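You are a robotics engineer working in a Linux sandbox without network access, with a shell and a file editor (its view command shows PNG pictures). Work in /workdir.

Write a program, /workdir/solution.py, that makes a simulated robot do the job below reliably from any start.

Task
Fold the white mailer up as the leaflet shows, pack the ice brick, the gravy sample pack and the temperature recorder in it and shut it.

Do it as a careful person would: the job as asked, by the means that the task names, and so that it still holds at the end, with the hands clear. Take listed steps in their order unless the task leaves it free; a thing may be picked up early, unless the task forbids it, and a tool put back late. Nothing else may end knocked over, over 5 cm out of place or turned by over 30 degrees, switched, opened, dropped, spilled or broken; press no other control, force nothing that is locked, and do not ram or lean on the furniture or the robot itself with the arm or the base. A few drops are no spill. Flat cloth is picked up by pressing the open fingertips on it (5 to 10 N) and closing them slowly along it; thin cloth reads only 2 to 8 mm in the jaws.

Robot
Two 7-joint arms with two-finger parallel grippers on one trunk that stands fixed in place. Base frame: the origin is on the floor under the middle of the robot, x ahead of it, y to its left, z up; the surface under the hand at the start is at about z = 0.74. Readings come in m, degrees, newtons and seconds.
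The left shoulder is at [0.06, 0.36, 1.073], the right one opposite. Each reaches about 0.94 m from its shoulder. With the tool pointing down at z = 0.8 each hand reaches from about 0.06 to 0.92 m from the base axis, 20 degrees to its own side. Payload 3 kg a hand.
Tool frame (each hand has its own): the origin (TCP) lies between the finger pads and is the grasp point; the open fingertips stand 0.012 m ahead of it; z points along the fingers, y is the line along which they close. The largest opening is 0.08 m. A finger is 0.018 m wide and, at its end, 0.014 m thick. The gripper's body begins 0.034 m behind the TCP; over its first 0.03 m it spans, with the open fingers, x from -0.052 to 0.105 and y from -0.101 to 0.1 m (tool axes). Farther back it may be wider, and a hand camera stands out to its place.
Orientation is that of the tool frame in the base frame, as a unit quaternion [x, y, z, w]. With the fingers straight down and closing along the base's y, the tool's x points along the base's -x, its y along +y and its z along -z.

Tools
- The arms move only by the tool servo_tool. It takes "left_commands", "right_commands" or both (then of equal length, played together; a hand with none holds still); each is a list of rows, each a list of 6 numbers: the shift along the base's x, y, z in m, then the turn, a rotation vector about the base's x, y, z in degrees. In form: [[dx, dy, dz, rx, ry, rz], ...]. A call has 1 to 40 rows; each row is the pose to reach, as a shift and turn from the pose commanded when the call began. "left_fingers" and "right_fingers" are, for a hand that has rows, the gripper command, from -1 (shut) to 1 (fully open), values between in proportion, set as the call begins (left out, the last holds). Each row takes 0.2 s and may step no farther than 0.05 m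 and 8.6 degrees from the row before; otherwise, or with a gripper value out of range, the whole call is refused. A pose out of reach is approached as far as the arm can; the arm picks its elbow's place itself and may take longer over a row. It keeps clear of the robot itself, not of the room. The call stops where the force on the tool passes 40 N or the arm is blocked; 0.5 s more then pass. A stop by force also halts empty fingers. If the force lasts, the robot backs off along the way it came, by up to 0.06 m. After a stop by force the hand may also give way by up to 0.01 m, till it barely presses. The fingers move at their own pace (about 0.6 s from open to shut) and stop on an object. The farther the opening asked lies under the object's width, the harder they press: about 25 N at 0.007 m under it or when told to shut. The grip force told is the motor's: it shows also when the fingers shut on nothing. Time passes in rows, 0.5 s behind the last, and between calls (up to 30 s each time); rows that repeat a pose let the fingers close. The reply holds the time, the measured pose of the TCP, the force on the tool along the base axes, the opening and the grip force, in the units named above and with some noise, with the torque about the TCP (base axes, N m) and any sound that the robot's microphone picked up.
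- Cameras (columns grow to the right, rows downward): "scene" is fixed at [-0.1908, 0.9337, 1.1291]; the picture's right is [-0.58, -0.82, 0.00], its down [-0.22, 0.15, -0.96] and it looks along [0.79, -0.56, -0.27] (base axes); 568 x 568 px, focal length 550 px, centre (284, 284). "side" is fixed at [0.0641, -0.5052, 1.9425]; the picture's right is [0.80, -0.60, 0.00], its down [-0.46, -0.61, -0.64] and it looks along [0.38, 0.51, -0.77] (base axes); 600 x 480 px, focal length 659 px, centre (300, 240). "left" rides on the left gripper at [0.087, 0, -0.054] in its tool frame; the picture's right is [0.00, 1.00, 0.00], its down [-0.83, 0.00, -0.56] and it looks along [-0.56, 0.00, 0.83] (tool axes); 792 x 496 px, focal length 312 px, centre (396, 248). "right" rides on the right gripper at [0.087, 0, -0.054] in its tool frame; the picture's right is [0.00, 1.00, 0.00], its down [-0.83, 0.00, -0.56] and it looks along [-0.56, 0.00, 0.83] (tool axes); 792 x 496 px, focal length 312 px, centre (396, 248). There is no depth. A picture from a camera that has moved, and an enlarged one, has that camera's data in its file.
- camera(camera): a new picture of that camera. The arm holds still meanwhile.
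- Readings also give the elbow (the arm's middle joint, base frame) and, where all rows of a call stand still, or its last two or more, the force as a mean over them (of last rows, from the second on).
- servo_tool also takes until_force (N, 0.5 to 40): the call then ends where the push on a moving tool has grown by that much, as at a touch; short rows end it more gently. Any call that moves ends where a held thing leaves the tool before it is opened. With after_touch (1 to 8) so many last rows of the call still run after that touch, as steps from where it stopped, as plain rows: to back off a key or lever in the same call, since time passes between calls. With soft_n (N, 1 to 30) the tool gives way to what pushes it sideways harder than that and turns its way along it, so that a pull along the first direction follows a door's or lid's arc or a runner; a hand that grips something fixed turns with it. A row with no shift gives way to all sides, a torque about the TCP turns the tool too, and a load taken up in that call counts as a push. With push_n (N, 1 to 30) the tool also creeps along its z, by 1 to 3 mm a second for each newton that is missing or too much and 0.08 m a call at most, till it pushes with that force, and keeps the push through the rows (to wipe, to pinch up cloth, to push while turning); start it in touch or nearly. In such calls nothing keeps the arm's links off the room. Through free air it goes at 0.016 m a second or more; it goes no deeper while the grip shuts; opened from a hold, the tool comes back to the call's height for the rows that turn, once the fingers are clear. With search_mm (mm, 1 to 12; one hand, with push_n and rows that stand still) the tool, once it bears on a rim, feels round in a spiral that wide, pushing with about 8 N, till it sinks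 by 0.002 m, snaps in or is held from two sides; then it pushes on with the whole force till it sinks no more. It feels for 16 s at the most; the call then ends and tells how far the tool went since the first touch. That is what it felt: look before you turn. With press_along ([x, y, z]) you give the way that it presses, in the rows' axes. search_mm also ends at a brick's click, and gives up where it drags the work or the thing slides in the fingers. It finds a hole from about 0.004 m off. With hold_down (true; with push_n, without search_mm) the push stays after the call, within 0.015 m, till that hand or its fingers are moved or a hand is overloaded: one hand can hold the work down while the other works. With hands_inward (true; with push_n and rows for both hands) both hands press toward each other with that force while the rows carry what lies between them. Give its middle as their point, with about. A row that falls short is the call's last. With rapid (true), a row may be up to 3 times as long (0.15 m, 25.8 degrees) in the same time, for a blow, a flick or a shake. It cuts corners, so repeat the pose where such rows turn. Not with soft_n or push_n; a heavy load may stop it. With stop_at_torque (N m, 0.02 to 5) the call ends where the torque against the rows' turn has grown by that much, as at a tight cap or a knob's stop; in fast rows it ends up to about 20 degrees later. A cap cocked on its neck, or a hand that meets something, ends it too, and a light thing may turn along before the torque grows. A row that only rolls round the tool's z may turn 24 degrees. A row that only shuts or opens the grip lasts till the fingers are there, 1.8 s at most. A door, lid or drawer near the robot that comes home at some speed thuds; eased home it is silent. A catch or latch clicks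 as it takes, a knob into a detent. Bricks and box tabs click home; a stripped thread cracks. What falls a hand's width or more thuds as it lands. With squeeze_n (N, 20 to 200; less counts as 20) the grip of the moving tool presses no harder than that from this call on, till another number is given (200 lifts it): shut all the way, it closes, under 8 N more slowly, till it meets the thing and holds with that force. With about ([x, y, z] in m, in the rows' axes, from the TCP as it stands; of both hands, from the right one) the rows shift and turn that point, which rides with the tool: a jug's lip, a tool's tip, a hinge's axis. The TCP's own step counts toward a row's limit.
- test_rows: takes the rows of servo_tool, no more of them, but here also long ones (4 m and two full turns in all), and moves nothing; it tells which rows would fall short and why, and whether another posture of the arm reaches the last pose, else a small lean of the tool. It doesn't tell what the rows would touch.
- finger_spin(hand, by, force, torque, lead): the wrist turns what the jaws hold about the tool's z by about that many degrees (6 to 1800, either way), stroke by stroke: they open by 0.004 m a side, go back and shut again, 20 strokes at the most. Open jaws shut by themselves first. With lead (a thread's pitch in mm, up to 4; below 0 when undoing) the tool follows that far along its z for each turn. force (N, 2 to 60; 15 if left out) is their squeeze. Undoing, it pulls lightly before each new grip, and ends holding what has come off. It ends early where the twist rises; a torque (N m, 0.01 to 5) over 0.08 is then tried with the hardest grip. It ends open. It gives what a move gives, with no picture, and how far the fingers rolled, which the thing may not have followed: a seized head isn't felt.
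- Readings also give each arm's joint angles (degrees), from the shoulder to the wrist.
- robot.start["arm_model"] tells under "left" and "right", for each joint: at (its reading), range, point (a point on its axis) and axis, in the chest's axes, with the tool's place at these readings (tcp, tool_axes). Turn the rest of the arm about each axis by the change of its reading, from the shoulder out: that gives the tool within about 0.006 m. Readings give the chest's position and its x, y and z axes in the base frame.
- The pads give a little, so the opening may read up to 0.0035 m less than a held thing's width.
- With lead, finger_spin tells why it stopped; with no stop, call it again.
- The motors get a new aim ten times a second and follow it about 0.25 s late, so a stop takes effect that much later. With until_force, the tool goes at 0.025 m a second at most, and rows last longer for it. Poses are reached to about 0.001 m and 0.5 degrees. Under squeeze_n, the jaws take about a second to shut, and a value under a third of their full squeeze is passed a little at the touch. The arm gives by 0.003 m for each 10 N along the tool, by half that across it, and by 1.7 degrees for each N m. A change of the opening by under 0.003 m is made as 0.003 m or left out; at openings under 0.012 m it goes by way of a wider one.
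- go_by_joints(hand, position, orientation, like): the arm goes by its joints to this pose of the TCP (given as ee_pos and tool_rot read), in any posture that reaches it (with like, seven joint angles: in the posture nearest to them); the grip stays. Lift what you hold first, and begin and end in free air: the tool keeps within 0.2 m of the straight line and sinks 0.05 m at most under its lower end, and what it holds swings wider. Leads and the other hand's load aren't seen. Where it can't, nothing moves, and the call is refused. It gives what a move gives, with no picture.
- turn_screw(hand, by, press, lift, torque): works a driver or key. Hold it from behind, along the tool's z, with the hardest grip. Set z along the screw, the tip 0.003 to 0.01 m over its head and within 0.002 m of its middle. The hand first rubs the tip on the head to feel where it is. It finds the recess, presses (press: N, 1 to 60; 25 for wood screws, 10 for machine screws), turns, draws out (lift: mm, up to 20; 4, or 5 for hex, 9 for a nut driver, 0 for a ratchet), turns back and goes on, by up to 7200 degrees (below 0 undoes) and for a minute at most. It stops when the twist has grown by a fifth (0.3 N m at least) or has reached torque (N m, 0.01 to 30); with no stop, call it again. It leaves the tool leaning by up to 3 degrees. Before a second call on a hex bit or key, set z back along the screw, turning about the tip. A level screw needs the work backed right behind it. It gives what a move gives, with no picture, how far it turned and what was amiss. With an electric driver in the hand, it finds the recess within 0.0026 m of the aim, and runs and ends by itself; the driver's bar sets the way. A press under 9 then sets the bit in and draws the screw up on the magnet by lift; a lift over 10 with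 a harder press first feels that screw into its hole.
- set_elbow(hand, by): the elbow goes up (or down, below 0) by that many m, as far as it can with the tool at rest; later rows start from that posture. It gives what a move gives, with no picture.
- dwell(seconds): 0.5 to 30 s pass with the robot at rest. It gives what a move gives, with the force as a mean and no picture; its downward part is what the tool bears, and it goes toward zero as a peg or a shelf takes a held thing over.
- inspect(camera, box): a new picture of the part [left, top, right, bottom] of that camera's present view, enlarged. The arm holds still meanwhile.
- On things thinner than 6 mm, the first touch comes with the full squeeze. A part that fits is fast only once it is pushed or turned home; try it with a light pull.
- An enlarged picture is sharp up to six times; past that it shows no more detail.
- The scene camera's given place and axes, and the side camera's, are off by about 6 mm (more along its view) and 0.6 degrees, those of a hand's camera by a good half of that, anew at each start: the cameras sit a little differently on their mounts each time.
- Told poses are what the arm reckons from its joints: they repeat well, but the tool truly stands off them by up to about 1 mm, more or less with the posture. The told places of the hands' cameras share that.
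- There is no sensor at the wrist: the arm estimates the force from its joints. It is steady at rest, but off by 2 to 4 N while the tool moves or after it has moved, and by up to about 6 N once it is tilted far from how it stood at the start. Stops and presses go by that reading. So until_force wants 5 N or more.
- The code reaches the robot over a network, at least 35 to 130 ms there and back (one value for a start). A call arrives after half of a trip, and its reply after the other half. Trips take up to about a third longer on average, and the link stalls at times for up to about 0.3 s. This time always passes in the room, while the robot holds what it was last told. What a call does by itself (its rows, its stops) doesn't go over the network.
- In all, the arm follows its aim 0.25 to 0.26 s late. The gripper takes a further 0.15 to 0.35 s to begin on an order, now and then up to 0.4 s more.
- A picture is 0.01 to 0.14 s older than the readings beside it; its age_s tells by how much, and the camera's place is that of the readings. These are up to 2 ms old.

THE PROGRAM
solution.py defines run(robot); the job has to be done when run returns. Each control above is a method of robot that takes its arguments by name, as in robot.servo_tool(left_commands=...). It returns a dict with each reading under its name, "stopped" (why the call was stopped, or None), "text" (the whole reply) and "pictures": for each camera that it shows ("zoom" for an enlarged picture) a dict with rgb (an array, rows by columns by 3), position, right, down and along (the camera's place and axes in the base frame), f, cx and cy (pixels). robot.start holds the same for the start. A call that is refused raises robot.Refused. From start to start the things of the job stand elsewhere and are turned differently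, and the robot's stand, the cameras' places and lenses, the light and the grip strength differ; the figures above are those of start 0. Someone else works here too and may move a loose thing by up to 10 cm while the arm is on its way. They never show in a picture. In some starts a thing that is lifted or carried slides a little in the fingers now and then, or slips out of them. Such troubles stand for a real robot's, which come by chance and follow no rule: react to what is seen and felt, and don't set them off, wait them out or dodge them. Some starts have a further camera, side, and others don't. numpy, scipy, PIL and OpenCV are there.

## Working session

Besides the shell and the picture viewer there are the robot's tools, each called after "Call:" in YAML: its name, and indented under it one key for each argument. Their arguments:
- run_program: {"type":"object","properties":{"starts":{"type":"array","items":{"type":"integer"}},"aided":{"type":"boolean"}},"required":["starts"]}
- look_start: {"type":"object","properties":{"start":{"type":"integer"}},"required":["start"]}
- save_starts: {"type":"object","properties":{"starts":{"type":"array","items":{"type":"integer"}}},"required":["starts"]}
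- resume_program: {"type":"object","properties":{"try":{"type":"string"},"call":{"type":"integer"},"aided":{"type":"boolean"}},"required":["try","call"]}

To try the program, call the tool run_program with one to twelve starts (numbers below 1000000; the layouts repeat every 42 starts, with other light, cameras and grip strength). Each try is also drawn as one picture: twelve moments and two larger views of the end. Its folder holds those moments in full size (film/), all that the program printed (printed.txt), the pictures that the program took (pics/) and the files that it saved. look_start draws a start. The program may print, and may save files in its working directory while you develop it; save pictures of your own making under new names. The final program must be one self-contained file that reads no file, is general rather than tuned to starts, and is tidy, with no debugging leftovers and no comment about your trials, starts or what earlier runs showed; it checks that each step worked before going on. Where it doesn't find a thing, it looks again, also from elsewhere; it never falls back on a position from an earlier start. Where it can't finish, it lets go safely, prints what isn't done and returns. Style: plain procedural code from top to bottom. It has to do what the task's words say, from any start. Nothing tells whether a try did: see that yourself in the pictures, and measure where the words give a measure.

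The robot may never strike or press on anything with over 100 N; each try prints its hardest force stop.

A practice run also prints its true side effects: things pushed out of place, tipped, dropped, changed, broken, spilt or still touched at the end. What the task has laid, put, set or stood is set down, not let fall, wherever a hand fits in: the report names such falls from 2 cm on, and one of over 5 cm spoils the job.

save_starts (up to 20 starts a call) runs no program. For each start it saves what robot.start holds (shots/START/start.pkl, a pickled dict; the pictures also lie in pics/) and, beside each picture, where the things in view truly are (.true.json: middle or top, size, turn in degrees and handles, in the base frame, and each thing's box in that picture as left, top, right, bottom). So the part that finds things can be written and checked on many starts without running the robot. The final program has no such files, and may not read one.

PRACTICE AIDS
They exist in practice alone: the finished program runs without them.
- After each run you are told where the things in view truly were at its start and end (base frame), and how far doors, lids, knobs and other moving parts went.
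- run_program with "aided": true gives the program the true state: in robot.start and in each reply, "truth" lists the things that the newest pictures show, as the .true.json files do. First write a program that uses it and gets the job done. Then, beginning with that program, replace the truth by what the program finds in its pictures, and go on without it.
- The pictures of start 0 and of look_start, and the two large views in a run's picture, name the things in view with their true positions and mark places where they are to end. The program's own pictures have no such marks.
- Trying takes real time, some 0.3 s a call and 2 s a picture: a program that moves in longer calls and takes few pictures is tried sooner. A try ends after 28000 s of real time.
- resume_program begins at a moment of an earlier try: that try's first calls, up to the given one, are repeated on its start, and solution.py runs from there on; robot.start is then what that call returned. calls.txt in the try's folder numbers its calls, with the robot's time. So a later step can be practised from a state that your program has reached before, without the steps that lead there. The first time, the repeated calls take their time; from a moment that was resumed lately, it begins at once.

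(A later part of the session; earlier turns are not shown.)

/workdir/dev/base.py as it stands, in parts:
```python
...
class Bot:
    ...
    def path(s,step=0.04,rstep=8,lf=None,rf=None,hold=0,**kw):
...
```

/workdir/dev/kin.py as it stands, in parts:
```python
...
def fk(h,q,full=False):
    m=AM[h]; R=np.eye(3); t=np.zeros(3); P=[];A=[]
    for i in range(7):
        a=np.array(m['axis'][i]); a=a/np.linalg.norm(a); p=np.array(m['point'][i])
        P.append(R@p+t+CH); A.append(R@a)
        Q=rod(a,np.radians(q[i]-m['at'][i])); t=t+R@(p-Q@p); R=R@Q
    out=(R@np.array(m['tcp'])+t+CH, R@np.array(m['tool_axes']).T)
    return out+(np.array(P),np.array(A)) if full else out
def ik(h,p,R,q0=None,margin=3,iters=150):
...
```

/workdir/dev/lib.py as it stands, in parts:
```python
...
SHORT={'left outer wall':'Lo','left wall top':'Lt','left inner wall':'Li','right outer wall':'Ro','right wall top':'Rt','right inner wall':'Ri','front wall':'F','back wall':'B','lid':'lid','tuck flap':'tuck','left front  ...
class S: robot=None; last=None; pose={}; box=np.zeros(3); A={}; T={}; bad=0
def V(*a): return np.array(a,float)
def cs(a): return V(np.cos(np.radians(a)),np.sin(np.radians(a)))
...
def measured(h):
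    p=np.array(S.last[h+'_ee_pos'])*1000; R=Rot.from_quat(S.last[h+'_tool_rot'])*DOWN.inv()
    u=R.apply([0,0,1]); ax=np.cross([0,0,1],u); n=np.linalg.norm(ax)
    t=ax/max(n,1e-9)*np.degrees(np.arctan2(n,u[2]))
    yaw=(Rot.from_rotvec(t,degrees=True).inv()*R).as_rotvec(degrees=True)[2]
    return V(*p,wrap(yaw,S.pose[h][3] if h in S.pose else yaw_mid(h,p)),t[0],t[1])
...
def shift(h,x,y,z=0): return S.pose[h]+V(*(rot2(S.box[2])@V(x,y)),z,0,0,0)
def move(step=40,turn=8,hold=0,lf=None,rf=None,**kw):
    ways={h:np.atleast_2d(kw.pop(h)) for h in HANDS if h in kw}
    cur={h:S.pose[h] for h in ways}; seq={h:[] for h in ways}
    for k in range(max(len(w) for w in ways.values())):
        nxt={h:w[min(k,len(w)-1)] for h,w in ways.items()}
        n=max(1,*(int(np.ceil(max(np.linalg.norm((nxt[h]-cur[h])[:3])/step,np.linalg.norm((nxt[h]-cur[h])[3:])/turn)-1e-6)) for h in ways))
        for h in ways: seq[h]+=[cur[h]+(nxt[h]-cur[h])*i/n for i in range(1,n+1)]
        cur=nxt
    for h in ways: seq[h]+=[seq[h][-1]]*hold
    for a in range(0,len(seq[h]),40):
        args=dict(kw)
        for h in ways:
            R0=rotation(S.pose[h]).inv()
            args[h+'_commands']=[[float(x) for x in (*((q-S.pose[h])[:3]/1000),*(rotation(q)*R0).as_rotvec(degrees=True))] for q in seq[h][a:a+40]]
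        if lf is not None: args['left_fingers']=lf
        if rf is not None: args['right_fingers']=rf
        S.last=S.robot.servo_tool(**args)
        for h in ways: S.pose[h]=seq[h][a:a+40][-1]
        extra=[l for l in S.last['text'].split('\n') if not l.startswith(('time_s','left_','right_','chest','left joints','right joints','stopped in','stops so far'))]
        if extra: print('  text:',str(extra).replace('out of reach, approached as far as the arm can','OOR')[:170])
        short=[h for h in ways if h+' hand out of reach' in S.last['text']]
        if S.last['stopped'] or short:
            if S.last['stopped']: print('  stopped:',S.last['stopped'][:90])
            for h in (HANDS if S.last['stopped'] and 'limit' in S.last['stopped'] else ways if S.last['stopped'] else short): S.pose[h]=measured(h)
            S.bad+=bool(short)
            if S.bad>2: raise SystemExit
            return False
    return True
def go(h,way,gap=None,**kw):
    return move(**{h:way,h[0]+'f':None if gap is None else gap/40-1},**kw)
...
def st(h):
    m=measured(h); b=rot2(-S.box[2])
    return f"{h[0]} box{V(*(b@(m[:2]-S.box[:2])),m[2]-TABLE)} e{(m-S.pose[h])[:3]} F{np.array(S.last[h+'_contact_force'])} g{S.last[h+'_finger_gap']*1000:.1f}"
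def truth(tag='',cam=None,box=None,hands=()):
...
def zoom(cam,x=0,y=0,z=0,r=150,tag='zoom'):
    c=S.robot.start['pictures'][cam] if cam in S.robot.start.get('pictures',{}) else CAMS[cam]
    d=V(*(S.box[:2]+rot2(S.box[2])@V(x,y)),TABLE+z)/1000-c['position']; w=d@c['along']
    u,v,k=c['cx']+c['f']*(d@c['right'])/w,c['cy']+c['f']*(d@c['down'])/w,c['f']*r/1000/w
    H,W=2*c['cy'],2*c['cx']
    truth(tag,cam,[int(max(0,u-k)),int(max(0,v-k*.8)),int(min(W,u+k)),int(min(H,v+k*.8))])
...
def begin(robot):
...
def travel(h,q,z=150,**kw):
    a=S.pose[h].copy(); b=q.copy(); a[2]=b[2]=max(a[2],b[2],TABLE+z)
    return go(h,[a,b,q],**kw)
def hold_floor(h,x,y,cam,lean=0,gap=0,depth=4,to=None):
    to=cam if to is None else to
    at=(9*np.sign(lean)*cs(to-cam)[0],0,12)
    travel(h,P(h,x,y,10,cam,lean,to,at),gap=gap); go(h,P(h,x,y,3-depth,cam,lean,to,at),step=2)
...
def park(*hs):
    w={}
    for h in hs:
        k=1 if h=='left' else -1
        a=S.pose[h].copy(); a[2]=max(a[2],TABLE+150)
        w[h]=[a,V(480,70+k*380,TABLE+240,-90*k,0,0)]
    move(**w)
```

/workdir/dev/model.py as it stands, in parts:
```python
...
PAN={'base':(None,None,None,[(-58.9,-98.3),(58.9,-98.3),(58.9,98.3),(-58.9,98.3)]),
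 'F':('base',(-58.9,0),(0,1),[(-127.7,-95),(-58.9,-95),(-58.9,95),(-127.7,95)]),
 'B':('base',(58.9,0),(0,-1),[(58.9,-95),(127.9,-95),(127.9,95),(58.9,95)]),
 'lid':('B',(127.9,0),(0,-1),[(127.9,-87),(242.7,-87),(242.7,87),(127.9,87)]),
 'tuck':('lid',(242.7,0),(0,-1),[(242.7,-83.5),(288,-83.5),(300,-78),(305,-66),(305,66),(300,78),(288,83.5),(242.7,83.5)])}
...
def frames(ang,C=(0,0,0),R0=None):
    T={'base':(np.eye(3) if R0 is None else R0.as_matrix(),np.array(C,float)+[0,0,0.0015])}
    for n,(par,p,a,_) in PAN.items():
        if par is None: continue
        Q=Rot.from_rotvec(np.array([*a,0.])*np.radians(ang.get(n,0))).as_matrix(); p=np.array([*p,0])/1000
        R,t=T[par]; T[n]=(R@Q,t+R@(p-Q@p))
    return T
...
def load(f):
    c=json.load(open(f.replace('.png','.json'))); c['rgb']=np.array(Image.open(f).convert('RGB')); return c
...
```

View /workdir/runs/027_start13/film.png

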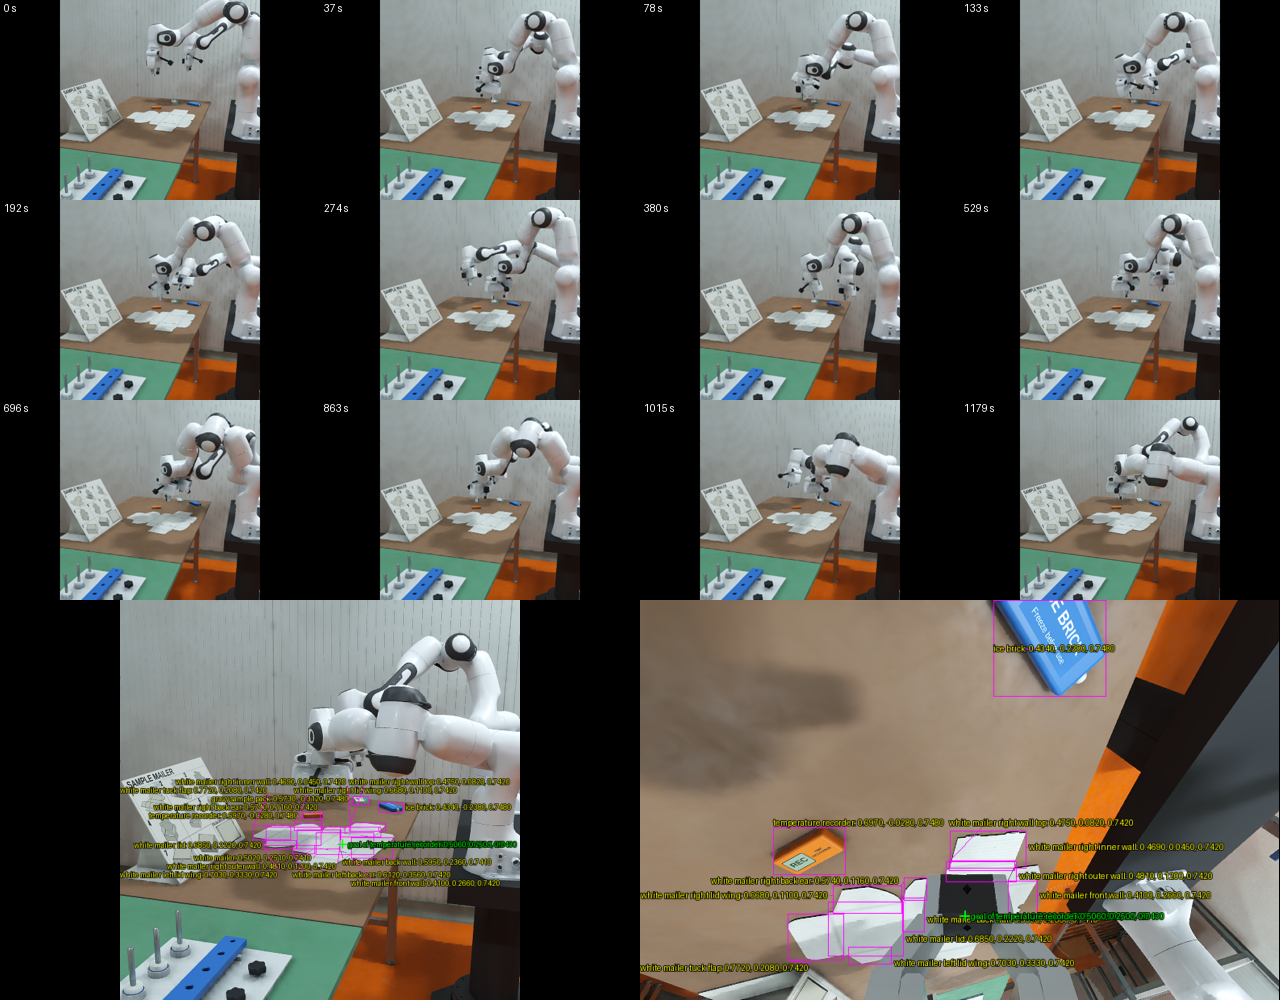

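```bash
cd /workdir; d=runs/027_start13; sed -n 1,32p $d/calls.txt | cut -c1-330
```

```text
1 3.2 s servo_tool
2 6.2 s servo_tool
3 7.5 s servo_tool
4 11.8 s servo_tool
5 14.0 s servo_tool
6 16.6 s servo_tool
7 17.7 s servo_tool
8 23.3 s servo_tool
9 25.2 s servo_tool
10 27.0 s servo_tool
11 29.9 s servo_tool
12 34.2 s servo_tool
13 37.2 s servo_tool
14 40.3 s servo_tool
15 41.6 s servo_tool
16 45.6 s servo_tool
17 47.5 s servo_tool
18 49.5 s servo_tool
19 51.2 s servo_tool
20 54.6 s servo_tool
21 56.8 s servo_tool
22 58.5 s servo_tool
23 60.5 s servo_tool
24 64.5 s servo_tool
25 66.6 s servo_tool
26 71.5 s servo_tool
27 73.2 s servo_tool
28 78.1 s servo_tool
29 81.0 s servo_tool
30 85.3 s servo_tool
31 87.7 s servo_tool
32 89.7 s servo_tool
```

```bash
cd /workdir; cat > dev/arm.py <<'EOF'
import numpy as np,sys
sys.path.insert(0,'/workdir/dev')
from kin import fk,ik
def segd(A,B):
    # A (n,2,3), B (m,2,3) -> (n,m) distances
    p=A[:,None,0];d1=A[:,None,1]-p;q=B[None,:,0];d2=B[None,:,1]-q;r=p-q
    a=(d1*d1).sum(-1)+1e-9;e=(d2*d2).sum(-1)+1e-9;f=(d2*r).sum(-1);c=(d1*r).sum(-1);b=(d1*d2).sum(-1)
    s=np.clip((b*f-c*e)/(a*e-b*b+1e-9),0,1);t=np.clip((b*s+f)/e,0,1);s=np.clip((b*t-c)/a,0,1);t=np.clip((b*s+f)/e,0,1)
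    return np.linalg.norm(r+d1*s[...,None]-d2*t[...,None],axis=-1)
def frame(h,q):
    x,M,P,A=fk(h,q,True); x=x*1000;P=P*1000
    n=np.cross(A[4],A[5]); t=np.linalg.solve(np.c_[A[4],-A[5],n],P[5]-P[4]); W=P[4]+t[0]*A[4]
    z=M[:,2]; O=x+z*((W-x)@z); z5=A[4]*np.sign(A[4]@(W-P[3]))
    x6=(O-W)/np.linalg.norm(O-W); y=np.cross(z,x6)
    return x,M,W,O,z5,y
NAMES=['fore','bar','j6','l6','l7','pilot','handU','handL']
G0=np.array([60,30,50,45,45,25,35,22, 80,-40,80,-50,70,72,80,-75,-50,70,45.])
def caps(h,q,g=G0,sg=1,ps=1,fr=None):
    x,M,W,O,z5,y=fr or frame(h,q); z=M[:,2]; y=y*sg
    pd=M[:,0]*np.cos(np.radians(g[18]*ps))+M[:,1]*np.sin(np.radians(g[18]*ps))
    return np.array([[W-z5*310,W-z5*210],[W+y*g[8]-z5*40,W+y*g[8]*.8-z5*200],[W+y*g[9],W+y*g[10]],[W,O],[O+z*g[11],O+z*g[12]],
      [O+z*82,O+z*82+pd*g[17]],[x+z*g[15]-M[:,1]*g[13],x+z*g[15]+M[:,1]*g[13]],[x+z*g[16]-M[:,1]*g[14],x+z*g[16]+M[:,1]*g[14]]])
if __name__=='__main__':
    import pickle
    from scipy.optimize import least_squares
    D=pickle.load(open('/workdir/runs/027_start13/meet.pkl','rb'))
    D=[d for d in D if 'passed its limit' not in d['text']]; print(len(D))
    FR=[{h:frame(h,d[h+'_joint angles']) for h in('left','right')} for d in D]
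    print(np.linalg.norm(FR[0]['left'][3]-FR[0]['left'][0]),np.linalg.norm(FR[0]['left'][3]-FR[0]['left'][2]))
    def res(g,cfg,full=False):
        o=[segd(caps('left',0,g,cfg[0],cfg[2],f['left']),caps('right',0,g,cfg[1],cfg[3],f['right']))-g[:8,None]-g[None,:8] for f in FR]
        return o if full else np.r_[[m.min()-5 for m in o],(g-G0)*0.08]
    best=[]
    import itertools
    for cfg in itertools.product((1,-1),(1,-1),(1,-1,3,-3),(1,-1,3,-3)):
        if abs(cfg[2])!=abs(cfg[3]): continue
        r=least_squares(res,G0,args=(cfg,),loss='soft_l1',f_scale=3,max_nfev=12); best.append((r.cost,cfg,r.x))
    best.sort(key=lambda b:b[0])
    for b in best[:4]: print(round(b[0]),b[1],b[2].round())
    c,cfg,g=best[0]
    print([(round(m.min()),NAMES[m.argmin()//8],NAMES[m.argmin()%8]) for m in res(g,cfg,True)])
EOF
time python3 dev/arm.py
```

```text
54
206.99959103499782 87.99491629223687
510 (-1, 1, -3, -3) [ 60.  30.  50.  25.  44.   6.  19.  17.  80. -83.  80. -44. 104.  85.
  83. -76. -52.  53.  56.]
522 (-1, -1, 3, -3) [ 60.  30.  50.  45.  48.  12.  23.  20.  80. -77.  93. -26.  96.  79.
  76. -71. -53.  74.  34.]
530 (1, 1, -3, -3) [ 60.  30.  52.  44.  43.   6.  -5.  24.  80. -40.  81. -37. 102. 114.
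  75. -94. -50.  78.  54.]
531 (1, -1, 1, -1) [ 60.  30.  49.  45.  47.  18.  22.  21.  80. -40.  81. -30. 116.  79.
  73. -62. -50.  72.  99.]
[(5, 'handL', 'handL'), (4, 'handU', 'handL'), (4, 'j6', 'l7'), (7, 'j6', 'j6'), (8, 'j6', 'l7'), (0, 'j6', 'l7'), (16, 'l7', 'pilot'), (3, 'handL', 'pilot'), (5, 'handL', 'handU'), (5, 'handU', 'handL'), (25, 'j6', 'l7'), (11, 'handU', 'handU'), (6, 'l7', 'handL'), (4, 'j6', 'l7'), (2, 'j6', 'l7'), (5, 'j6', 'l7'), (3, 'j6', 'l7'), (6, 'j6', 'l7'), (3, 'j6', 'l7'), (2, 'j6', 'l7'), (7, 'l7', 'l7'), (-1, 'handU', 'l7'), (4, 'j6', 'l7'), (4, 'j6', 'l7'), (39, 'j6', 'l7'), (2, 'j6', 'l7'), (6, 'handU', 'pilot'), (4, 'handL', 'handU'), (1, 'pilot', 'l7'), (2, 'j6', 'l7'), (9, 'handU', 'pilot'), (17, 'j6', 'l7'), (0, 'j6', 'l7'), (11, 'l7', 'pilot'), (5, 'j6', 'l7'), (5, 'l7', 'l7'), (0, 'l7', 'handU'), (8, 'l7', 'handU'), (10, 'l7', 'handL'), (21, 'j6', 'l7'), (36, 'j6', 'l7'), (5, 'handU', 'pilot'), (5, 'handU', 'handL'), (3, 'handU', 'l7'), (0, 'handU', 'l7'), (9, 'l7', 'handU'), (14, 'l7', 'handU'), (1, 'handU', 'pilot'), (4, 'pilot', 'l7'), (11, 'handU', 'pilot'), (3, 'l7', 'handU'), (3, 'pilot', 'l7'), (6, 'pilot', 'handU'), (1, 'pilot', 'l7')]
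real	1m4.925s
user	1m4.812s
sys	0m0.192s
```

```bash
cd /workdir
cat > dev/dry.py <<'EOF'
import numpy as np,sys,pickle,json,importlib.util
sys.path.insert(0,'/workdir/dev')
from kin import fk,ik
from arm import caps,segd,NAMES,frame
import model
from scipy.spatial.transform import Rotation as Rot
G=np.array([60,30,50,25,44,6,19,17,80,-83,80,-44,104,85,83,-76,-52,53,56.]); CFG={'left':(-1,-3),'right':(1,-3)}
def parts(gap):
    g=gap/2; I=np.eye(3); ry=lambda a:Rot.from_euler('y',a,degrees=True).as_matrix(); rx=lambda a:Rot.from_euler('x',a,degrees=True).as_matrix()
    P={'body':((0,0,-47),(21,101,13),I),'body2':((0,0,-83),(31,101,23),I),'aux':((-42,0,-62),(10,13,18),I),'cam':((87,0,-54),(13,13,15),ry(-34)),
       'strut':((60,0,-83),(34,5,5),ry(-35)),'wrist':((0,0,-180),(42,42,75),I)}
    for s in(1,-1):
        P[f'tip{s}']=((0,s*(g+7),3),(9,7,9),I); P[f'fin{s}']=((0,s*(g+15),-20),(10,6,16),rx(22*s))
    return {k:(np.array(c,float),np.array(h,float),R) for k,(c,h,R) in P.items()}
def samples(P):
    o={}
    for k,(c,h,R) in P.items():
        ax=[np.linspace(-x,x,max(2,int(2*x/14)+1)) for x in h]
        o[k]=np.stack(np.meshgrid(*ax),-1).reshape(-1,3)@R.T+c
    return o
def sdf(P,pts):
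    o={}
    for k,(c,h,R) in P.items():
        d=np.abs((pts-c)@R)-h; o[k]=(np.linalg.norm(np.maximum(d,0),axis=1)+np.minimum(d.max(1),0)).min()
    return o
def handhand(a,b):
    best=(1e9,'')
    for (p1,R1,g1),(p2,R2,g2) in((a,b),(b,a)):
        for k,s in samples(parts(g1)).items():
            for k2,d in sdf(parts(g2),(s@R1.T+p1-p2)@R2).items():
                if d<best[0]: best=(d,k+'/'+k2)
    return best
def cardpts(ang,box):
    R0=Rot.from_euler('z',box[2],degrees=True); T=model.frames(ang,(box[0]/1000,box[1]/1000,.74),R0); o={}
    import cv2
    for n,(_,_,_,poly) in model.PAN.items():
        if n not in CP:
            poly=np.array(poly,float); e=[a+(b-a)*t for a,b in zip(poly,np.roll(poly,1,0)) for t in np.linspace(0,1,int(np.linalg.norm(a-b)/5)+2)]
            g=[(x,y) for x in np.arange(poly[:,0].min(),poly[:,0].max(),7) for y in np.arange(poly[:,1].min(),poly[:,1].max(),7) if cv2.pointPolygonTest(poly.astype(np.float32),(x,y),False)>0]
            CP[n]=np.c_[np.array(e+g),np.zeros(len(e)+len(g))]
        o[n]=CP[n]@T[n][0].T+T[n][1]*1000
    return o
CP={}
def handcard(hand,ang,box,lim=4):
    p,R,g=hand; P=parts(g); out=[]
    for n,pts in cardpts(ang,box).items():
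        for k,d in sdf(P,(pts-p)@R).items():
            if d-1.5<lim: out.append(f'{k}/{n}:{d-1.5:.0f}')
    return out
def armarm(ql,qr):
    m=segd(caps('left',ql,G,*CFG['left']),caps('right',qr,G,*CFG['right']))-G[:8,None]-G[None,:8]
    return m.min()-5,NAMES[m.argmin()//8]+'/'+NAMES[m.argmin()%8]
class Refused(Exception): pass
class Dry:
    Refused=Refused
    def __init__(s,n):
        s.start=pickle.load(open(f'/workdir/shots/{n}/start.pkl','rb')); st=s.start
        s.q={h:np.array(st[h+'_joint angles']) for h in CFG}; s.p={h:np.array(st[h+'_ee_pos']) for h in CFG}; s.R={h:Rot.from_quat(st[h+'_tool_rot']) for h in CFG}; s.g={h:80 for h in CFG}
        T={}
        for c in('scene','side','left','right'):
            for t in json.load(open(f'/workdir/shots/{n}/pics/000_{c}.true.json'))['things']: T[t['name']]=t
        st['truth']=[t for t in T.values() if 'now' not in t]; s.n=0
    def rep(s):
        r={'text':'time_s','stopped':None,'pictures':s.start['pictures']}
        for h in CFG: r.update({h+'_ee_pos':s.p[h],h+'_tool_rot':s.R[h].as_quat(),h+'_contact_force':[0,0,0],h+'_finger_gap':s.g[h]/1000,h+'_joint angles':list(s.q[h]),h+'_wrist_torque':[0,0,0]})
        return r
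    def camera(s,**k): return s.rep()
    inspect=dwell=camera
    def hand(s,h): return (s.p[h]*1000,s.R[h].as_matrix(),s.g[h])
    def servo_tool(s,**k):
        s.n+=1; hs=[h for h in CFG if h+'_commands' in k]; p0=dict(s.p); R0=dict(s.R); W={}
        def note(key,v,t):
            if key not in W or v<W[key][0]: W[key]=(v,t)
        for h in CFG:
            if h+'_fingers' in k: s.g[h]=(k[h+'_fingers']+1)*40
        N=len(k[hs[0]+'_commands'])
        for i in range(N):
            for h in hs:
                r=k[h+'_commands'][i]; s.p[h]=p0[h]+r[:3]; s.R[h]=Rot.from_rotvec(r[3:],degrees=True)*R0[h]
            if i%3 and i<N-1: continue
            for h in hs:
                s.q[h],e=ik(h,s.p[h],s.R[h],s.q[h],iters=30)
                if e>1e-3: note(h+' reach',-e*1000,f'row {i} {s.q[h].round()}')
                p,R,g=s.hand(h)
                for n,pts in samples(parts(g)).items():
                    z=(pts@R.T+p)[:,2].min()-740
                    if z<8 and not n.startswith('tip'): note(h+' table',z,n)
            d,t=armarm(s.q['left'],s.q['right'])
            if d<12: note('arm',d,t+f' row {i}/{N}')
            if np.linalg.norm(s.p['left']-s.p['right'])<.27:
                d,t=handhand(s.hand('left'),s.hand('right'))
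                if d<12: note('hand',d,t+f' row {i}/{N}')
        if W:
            f=sys._getframe()
            while f.f_code.co_name!='run' and not f.f_code.co_name.startswith(('step','fold_','do_')): f=f.f_back
            print(f'!! call {s.n} line {f.f_lineno}:',{a:(round(b[0]),b[1]) for a,b in W.items()},file=sys.__stdout__)
        return s.rep()
if __name__=='__main__':
    import os
    sp=importlib.util.spec_from_file_location('sol','/workdir/solution.py'); m=importlib.util.module_from_spec(sp); sp.loader.exec_module(m)
    os.chdir('/tmp'); r=Dry(int(sys.argv[1])); m.S.dry=True
    def chk(tag,**ang):
        m.S.A.update(ang)
        for h in CFG:
            o=handcard(r.hand(h),{k:v for k,v in m.S.A.items()},m.S.box)
            if o: print('  chk',tag,h,' '.join(o),file=sys.__stdout__)
    m.chk=chk
    m.run(r); print('dry done',r.n,'calls',file=sys.__stdout__)
EOF
python3 - <<'EOF'
s=open('dev/lib.py').read()
s=s.replace("A={}; T={}; bad=0","A={v:0. for v in SHORT.values()}; T={}; bad=0; dry=False\ndef chk(tag,**ang): pass")
open('dev/lib.py','w').write(s)
s=open('solution.py').read()
EOF
cat > dev/mk.sh <<'EOF'
#!/bin/bash
# usage: dev/mk.sh [dry-start] < body ; builds solution.py from lib + body
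cd /workdir; cat > dev/body.py; cat dev/lib.py dev/body.py > solution.py
[ -n "$1" ] && python3 dev/dry.py $1
EOF
chmod +x dev/mk.sh; time dev/mk.sh 13 <<'EOF'
def run(robot):
    begin(robot); L,R=HANDS; park(L,R)
    zoom('side',-60,0,0,110)
    hold_floor(L,-10,70,90,gap=80,depth=6)
    hinge=(-58.9,-80); out=180; Lf=68.8
    for over,lean,top in ((2,2.2,12),(1.2,2.2,12),(3,2.2,60)):
        truth()
        def tip(r,a,dz=0): c,s=cs(a); return P(R,*(V(*hinge)+cs(out)*(r*c-over-min(a,30)*.05)),dz+r*s+14*np.sin(np.radians(lean)),out+90,lean,out,at=(0,40,12))
        travel(R,tip(Lf+over+5,0,6),gap=80,z=40); go(R,tip(Lf+over+5,0,-0.7),step=1.5)
        go(R,tip(Lf,0,-0.7),step=1); z0=measured(R)[2]
        print('--',over,lean,st(L),st(R))
        o=''
        for a in range(0,top,3):
            go(R,[tip(Lf,x) for x in np.arange(a+1.5,a+3.1,1.5)]); truth()
            o+=f" {S.A['F']:.1f}/s{measured(R)[2]-z0-Lf*np.sin(np.radians(S.A['F'])):.1f}/{S.last['right_contact_force'][0]:.0f},{S.last['right_contact_force'][2]:.0f}"
        print(o); chk('top',F=top)
        if top>50: zoom('scene',0,0,0,150)
        go(R,shift(R,-15,0)); truth('rest')
EOF
```

```text
!! call 4 line 121: {'arm': (-16, 'j6/l7 row 18/19')}
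!! call 5 line 121: {'arm': (-16, 'j6/l7 row 4/5')}
!! call 6 line 122: {'arm': (-16, 'j6/l7 row 0/7')}
!! call 7 line 126: {'arm': (-15, 'j6/l7 row 0/2')}
!! call 8 line 126: {'arm': (-15, 'j6/l7 row 0/2')}
!! call 9 line 126: {'arm': (-15, 'j6/l7 row 0/2')}
!! call 10 line 126: {'arm': (-14, 'j6/l7 row 0/2')}
  chk top left tip1/base:-6 tip-1/base:-6 tip-1/F:-6
  chk top right tip1/F:-3
!! call 11 line 130: {'arm': (-16, 'j6/l7 row 0/1')}
!! call 12 line 121: {'arm': (-16, 'j6/l7 row 0/3')}
!! call 13 line 121: {'arm': (-16, 'j6/l7 row 4/5')}
!! call 14 line 122: {'arm': (-16, 'j6/l7 row 0/7')}
!! call 15 line 126: {'arm': (-15, 'j6/l7 row 0/2')}
!! call 16 line 126: {'arm': (-15, 'j6/l7 row 0/2')}
!! call 17 line 126: {'arm': (-15, 'j6/l7 row 0/2')}
!! call 18 line 126: {'arm': (-15, 'j6/l7 row 0/2')}
  chk top left tip1/base:-6 tip-1/base:-6 tip-1/F:-6
  chk top right tip1/F:-3
!! call 19 line 130: {'arm': (-16, 'j6/l7 row 0/1')}
!! call 20 line 121: {'arm': (-16, 'j6/l7 row 0/3')}
!! call 21 line 121: {'arm': (-16, 'j6/l7 row 4/5')}
!! call 22 line 122: {'arm': (-16, 'j6/l7 row 0/8')}
!! call 23 line 126: {'arm': (-15, 'j6/l7 row 0/2')}
!! call 24 line 126: {'arm': (-14, 'j6/l7 row 0/2')}
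!! call 25 line 126: {'arm': (-14, 'j6/l7 row 0/2')}
!! call 26 line 126: {'arm': (-14, 'j6/l7 row 0/2')}
!! call 27 line 126: {'arm': (-14, 'j6/l7 row 0/2')}
!! call 28 line 126: {'arm': (-14, 'j6/l7 row 0/2')}
!! call 29 line 126: {'arm': (-13, 'j6/l7 row 0/2')}
!! call 30 line 126: {'arm': (-13, 'j6/l7 row 0/2')}
!! call 31 line 126: {'arm': (-12, 'j6/l7 row 0/2')}
!! call 32 line 126: {'arm': (-12, 'j6/l7 row 0/2')}
!! call 33 line 126: {'arm': (-11, 'j6/l7 row 0/2')}
!! call 34 line 126: {'arm': (-10, 'j6/l7 row 0/2')}
!! call 35 line 126: {'arm': (-9, 'j6/l7 row 0/2')}
!! call 36 line 126: {'arm': (-8, 'j6/l7 row 0/2')}
!! call 37 line 126: {'arm': (-7, 'j6/l7 row 0/2')}
!! call 38 line 126: {'arm': (-6, 'j6/l7 row 0/2')}
!! call 39 line 126: {'arm': (-5, 'j6/l7 row 0/2')}
!! call 40 line 126: {'arm': (-4, 'j6/l7 row 0/2')}
!! call 41 line 126: {'arm': (-2, 'j6/l7 row 0/2')}
!! call 42 line 126: {'arm': (0, 'j6/l7 row 0/2')}
  chk top left tip1/base:-6 tip-1/base:-6 body/F:-14 tip-1/F:-6 fin-1/F:-1 body/LFe:3
  chk top right tip1/F:-3
!! call 43 line 130: {'arm': (-7, 'j6/l7 row 0/1')}
dry done 43 calls
real	0m2.545s
user	0m2.338s
sys	0m0.287s
```

```bash
cd /workdir && ls -la . dev && cat dev/lib.py
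```

```text
.:
total 48
drwxr-xr-x  7 agent agent 4096 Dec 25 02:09 .
drwxr-xr-x 22 root  root  4096 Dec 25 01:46 ..
drwxr-xr-x  2 agent agent 4096 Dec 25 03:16 dev
drwxr-xr-x  2 agent agent 4096 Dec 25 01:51 pics
drwxr-xr-x 28 agent agent 4096 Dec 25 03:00 runs
drwxr-xr-x 22 agent agent 4096 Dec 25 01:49 shots
-rw-r--r--  1 agent agent 7858 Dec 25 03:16 solution.py
drwxr-xr-x  3 agent agent 4096 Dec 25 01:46 start0
-rw-r--r--  1 agent agent  524 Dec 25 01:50 summ.py

dev:
total 64
drwxr-xr-x 2 agent agent 4096 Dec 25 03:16 .
drwxr-xr-x 7 agent agent 4096 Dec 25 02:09 ..
-rw-r--r-- 1 agent agent 2486 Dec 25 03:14 arm.py
-rw-r--r-- 1 agent agent 4626 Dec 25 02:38 base.py
-rw-r--r-- 1 agent agent 1002 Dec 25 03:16 body.py
-rw-r--r-- 1 agent agent 5686 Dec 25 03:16 dry.py
-rw-r--r-- 1 agent agent  869 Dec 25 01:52 geom0.py
-rw-r--r-- 1 agent agent 1912 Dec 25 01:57 kin.py
-rw-r--r-- 1 agent agent 6856 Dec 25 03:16 lib.py
-rwxr-xr-x 1 agent agent  197 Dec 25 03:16 mk.sh
-rw-r--r-- 1 agent agent 3430 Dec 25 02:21 model.py
-rw-r--r-- 1 agent agent  521 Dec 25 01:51 mont.py
-rw-r--r-- 1 agent agent 1287 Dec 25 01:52 rect0.py
import numpy as np
from scipy.spatial.transform import Rotation as Rot
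np.set_printoptions(precision=1,suppress=True,linewidth=200)
DOWN=Rot.from_quat([0,1,0,0]); HANDS=('left','right'); TABLE=740.
SHORT={'left outer wall':'Lo','left wall top':'Lt','left inner wall':'Li','right outer wall':'Ro','right wall top':'Rt','right inner wall':'Ri','front wall':'F','back wall':'B','lid':'lid','tuck flap':'tuck','left front ear':'LFe','left back ear':'LBe','right front ear':'RFe','right back ear':'RBe','left lid wing':'Lw','right lid wing':'Rw'}
class S: robot=None; last=None; pose={}; box=np.zeros(3); A={v:0. for v in SHORT.values()}; T={}; bad=0; dry=False
def chk(tag,**ang): pass
def V(*a): return np.array(a,float)
def cs(a): return V(np.cos(np.radians(a)),np.sin(np.radians(a)))
def rot2(a): c,s=cs(a); return np.array([[c,-s],[s,c]])
def wrap(a,mid=0): return (a-mid+180)%360-180+mid
def rotation(q): return Rot.from_rotvec([q[4],q[5],0],degrees=True)*Rot.from_euler('z',q[3],degrees=True)*DOWN
def yaw_mid(h,p): return np.degrees(np.arctan2(p[1]-(360 if h=='left' else -360),p[0]-60))+(-45 if h=='left' else 45)
def measured(h):
    p=np.array(S.last[h+'_ee_pos'])*1000; R=Rot.from_quat(S.last[h+'_tool_rot'])*DOWN.inv()
    u=R.apply([0,0,1]); ax=np.cross([0,0,1],u); n=np.linalg.norm(ax)
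    t=ax/max(n,1e-9)*np.degrees(np.arctan2(n,u[2]))
    yaw=(Rot.from_rotvec(t,degrees=True).inv()*R).as_rotvec(degrees=True)[2]
    return V(*p,wrap(yaw,S.pose[h][3] if h in S.pose else yaw_mid(h,p)),t[0],t[1])
def P(h,x,y,z,cam,lean=0,to=0,at=(0,0,0)):
    """box-frame pose; cam = direction of the camera side, lean = tilt of the wrist toward direction `to`; at = tool point placed there"""
    xy=S.box[:2]+rot2(S.box[2])@V(x,y)
    q=V(*xy,TABLE+z,wrap(S.box[2]+cam+180,yaw_mid(h,xy)),*(lean*cs(S.box[2]+to+90)))
    q[:3]-=rotation(q).apply(at)
    return q
def up(h,d): return S.pose[h]+V(0,0,d,0,0,0)
def shift(h,x,y,z=0): return S.pose[h]+V(*(rot2(S.box[2])@V(x,y)),z,0,0,0)
def move(step=40,turn=8,hold=0,lf=None,rf=None,**kw):
    ways={h:np.atleast_2d(kw.pop(h)) for h in HANDS if h in kw}
    cur={h:S.pose[h] for h in ways}; seq={h:[] for h in ways}
    for k in range(max(len(w) for w in ways.values())):
        nxt={h:w[min(k,len(w)-1)] for h,w in ways.items()}
        n=max(1,*(int(np.ceil(max(np.linalg.norm((nxt[h]-cur[h])[:3])/step,np.linalg.norm((nxt[h]-cur[h])[3:])/turn)-1e-6)) for h in ways))
        for h in ways: seq[h]+=[cur[h]+(nxt[h]-cur[h])*i/n for i in range(1,n+1)]
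        cur=nxt
    for h in ways: seq[h]+=[seq[h][-1]]*hold
    for a in range(0,len(seq[h]),40):
        args=dict(kw)
        for h in ways:
            R0=rotation(S.pose[h]).inv()
            args[h+'_commands']=[[float(x) for x in (*((q-S.pose[h])[:3]/1000),*(rotation(q)*R0).as_rotvec(degrees=True))] for q in seq[h][a:a+40]]
        if lf is not None: args['left_fingers']=lf
        if rf is not None: args['right_fingers']=rf
        S.last=S.robot.servo_tool(**args)
        for h in ways: S.pose[h]=seq[h][a:a+40][-1]
        extra=[l for l in S.last['text'].split('\n') if not l.startswith(('time_s','left_','right_','chest','left joints','right joints','stopped in','stops so far'))]
        if extra: print('  text:',str(extra).replace('out of reach, approached as far as the arm can','OOR')[:170])
        short=[h for h in ways if h+' hand out of reach' in S.last['text']]
        if S.last['stopped'] or short:
            if S.last['stopped']: print('  stopped:',S.last['stopped'][:90])
            for h in (HANDS if S.last['stopped'] and 'limit' in S.last['stopped'] else ways if S.last['stopped'] else short): S.pose[h]=measured(h)
            S.bad+=bool(short)
            if S.bad>2: raise SystemExit
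            return False
    return True
def go(h,way,gap=None,**kw):
    return move(**{h:way,h[0]+'f':None if gap is None else gap/40-1},**kw)
def dwell(t): S.last=S.robot.dwell(seconds=t)
def other(h): return HANDS[h=='left']
def st(h):
    m=measured(h); b=rot2(-S.box[2])
    return f"{h[0]} box{V(*(b@(m[:2]-S.box[:2])),m[2]-TABLE)} e{(m-S.pose[h])[:3]} F{np.array(S.last[h+'_contact_force'])} g{S.last[h+'_finger_gap']*1000:.1f}"
def truth(tag='',cam=None,box=None,hands=()):
    if cam: S.last=S.robot.camera(camera=cam) if box is None else S.robot.inspect(camera=cam,box=box)
    o=''
    for t in S.last.get('truth',[]):
        n=t['name'].replace('white mailer ',''); S.T[n]=t
        if n in SHORT:
            S.A[SHORT[n]]=t['now']; o+=f" {SHORT[n]}={t['now']:.0f}" if abs(t['now'])>1.5 else ''
        if n=='white mailer':
            S.box=V(t['centre'][0]*1000,t['centre'][1]*1000,wrap(t['yaw']+90,S.box[2])); o=f" M({S.box[0]:.0f},{S.box[1]:.0f},{t['centre'][2]*1000-740:.0f}) th{S.box[2]:.0f} tilt{t['tilt']}"+o
    if tag: print(f"[{tag}]",o,*(st(h) for h in hands))
def zoom(cam,x=0,y=0,z=0,r=150,tag='zoom'):
    c=S.robot.start['pictures'][cam] if cam in S.robot.start.get('pictures',{}) else CAMS[cam]
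    d=V(*(S.box[:2]+rot2(S.box[2])@V(x,y)),TABLE+z)/1000-c['position']; w=d@c['along']
    u,v,k=c['cx']+c['f']*(d@c['right'])/w,c['cy']+c['f']*(d@c['down'])/w,c['f']*r/1000/w
    H,W=2*c['cy'],2*c['cx']
    truth(tag,cam,[int(max(0,u-k)),int(max(0,v-k*.8)),int(min(W,u+k)),int(min(H,v+k*.8))])
CAMS={}
def begin(robot):
    import sys
    sys.stdout=open('log.txt','w',buffering=1)
    S.robot=robot; S.last=robot.start; S.pose={}; S.bad=0
    for h in HANDS: S.pose[h]=measured(h)
    for c in('scene','side'):
        if c not in robot.start.get('pictures',{}):
            S.last=robot.camera(camera=c); CAMS[c]=S.last['pictures'][c]
    truth('begin')
def travel(h,q,z=150,**kw):
    a=S.pose[h].copy(); b=q.copy(); a[2]=b[2]=max(a[2],b[2],TABLE+z)
    return go(h,[a,b,q],**kw)
def hold_floor(h,x,y,cam,lean=0,gap=0,depth=4,to=None):
    to=cam if to is None else to
    at=(9*np.sign(lean)*cs(to-cam)[0],0,12)
    travel(h,P(h,x,y,10,cam,lean,to,at),gap=gap); go(h,P(h,x,y,3-depth,cam,lean,to,at),step=2)
def lift_flap(h,hinge,out,L,to=55,z0=-0.7,over=3):
    def tip(r,a,dz=0): c,s=cs(a); return P(h,*(V(*hinge)+cs(out)*(r*c-over-min(a,30)*.05)),dz+r*s,out,at=(-9,0,12))
    travel(h,tip(L+over+5,0,6),gap=0); go(h,tip(L+over+5,0,z0),step=1.5); print('  down',st(h))
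    go(h,tip(L,0,z0),step=1); print('  push',st(h))
    go(h,[tip(L,a) for a in np.linspace(0,8,5)]); truth('  lift8',hands=[h])
    go(h,[tip(L,a) for a in np.linspace(8,to,14)[1:]])
def corner(h,hinge,out,r,a,lean=0):
    c,s=cs(a); return P(h,*(V(*hinge)+cs(out)*(r*c+1.5*s)),1.5+r*s-1.5*c,out,lean,out,at=(-9,0,12))
def pinch(h,hinge,out,r,a,side=1):
    c,s=cs(a); return P(h,*(V(*hinge)+cs(out)*r*c),1.5+r*s,out+90*side,90-a,out)
def park(*hs):
    w={}
    for h in hs:
        k=1 if h=='left' else -1
        a=S.pose[h].copy(); a[2]=max(a[2],TABLE+150)
        w[h]=[a,V(480,70+k*380,TABLE+240,-90*k,0,0)]
    move(**w)
```

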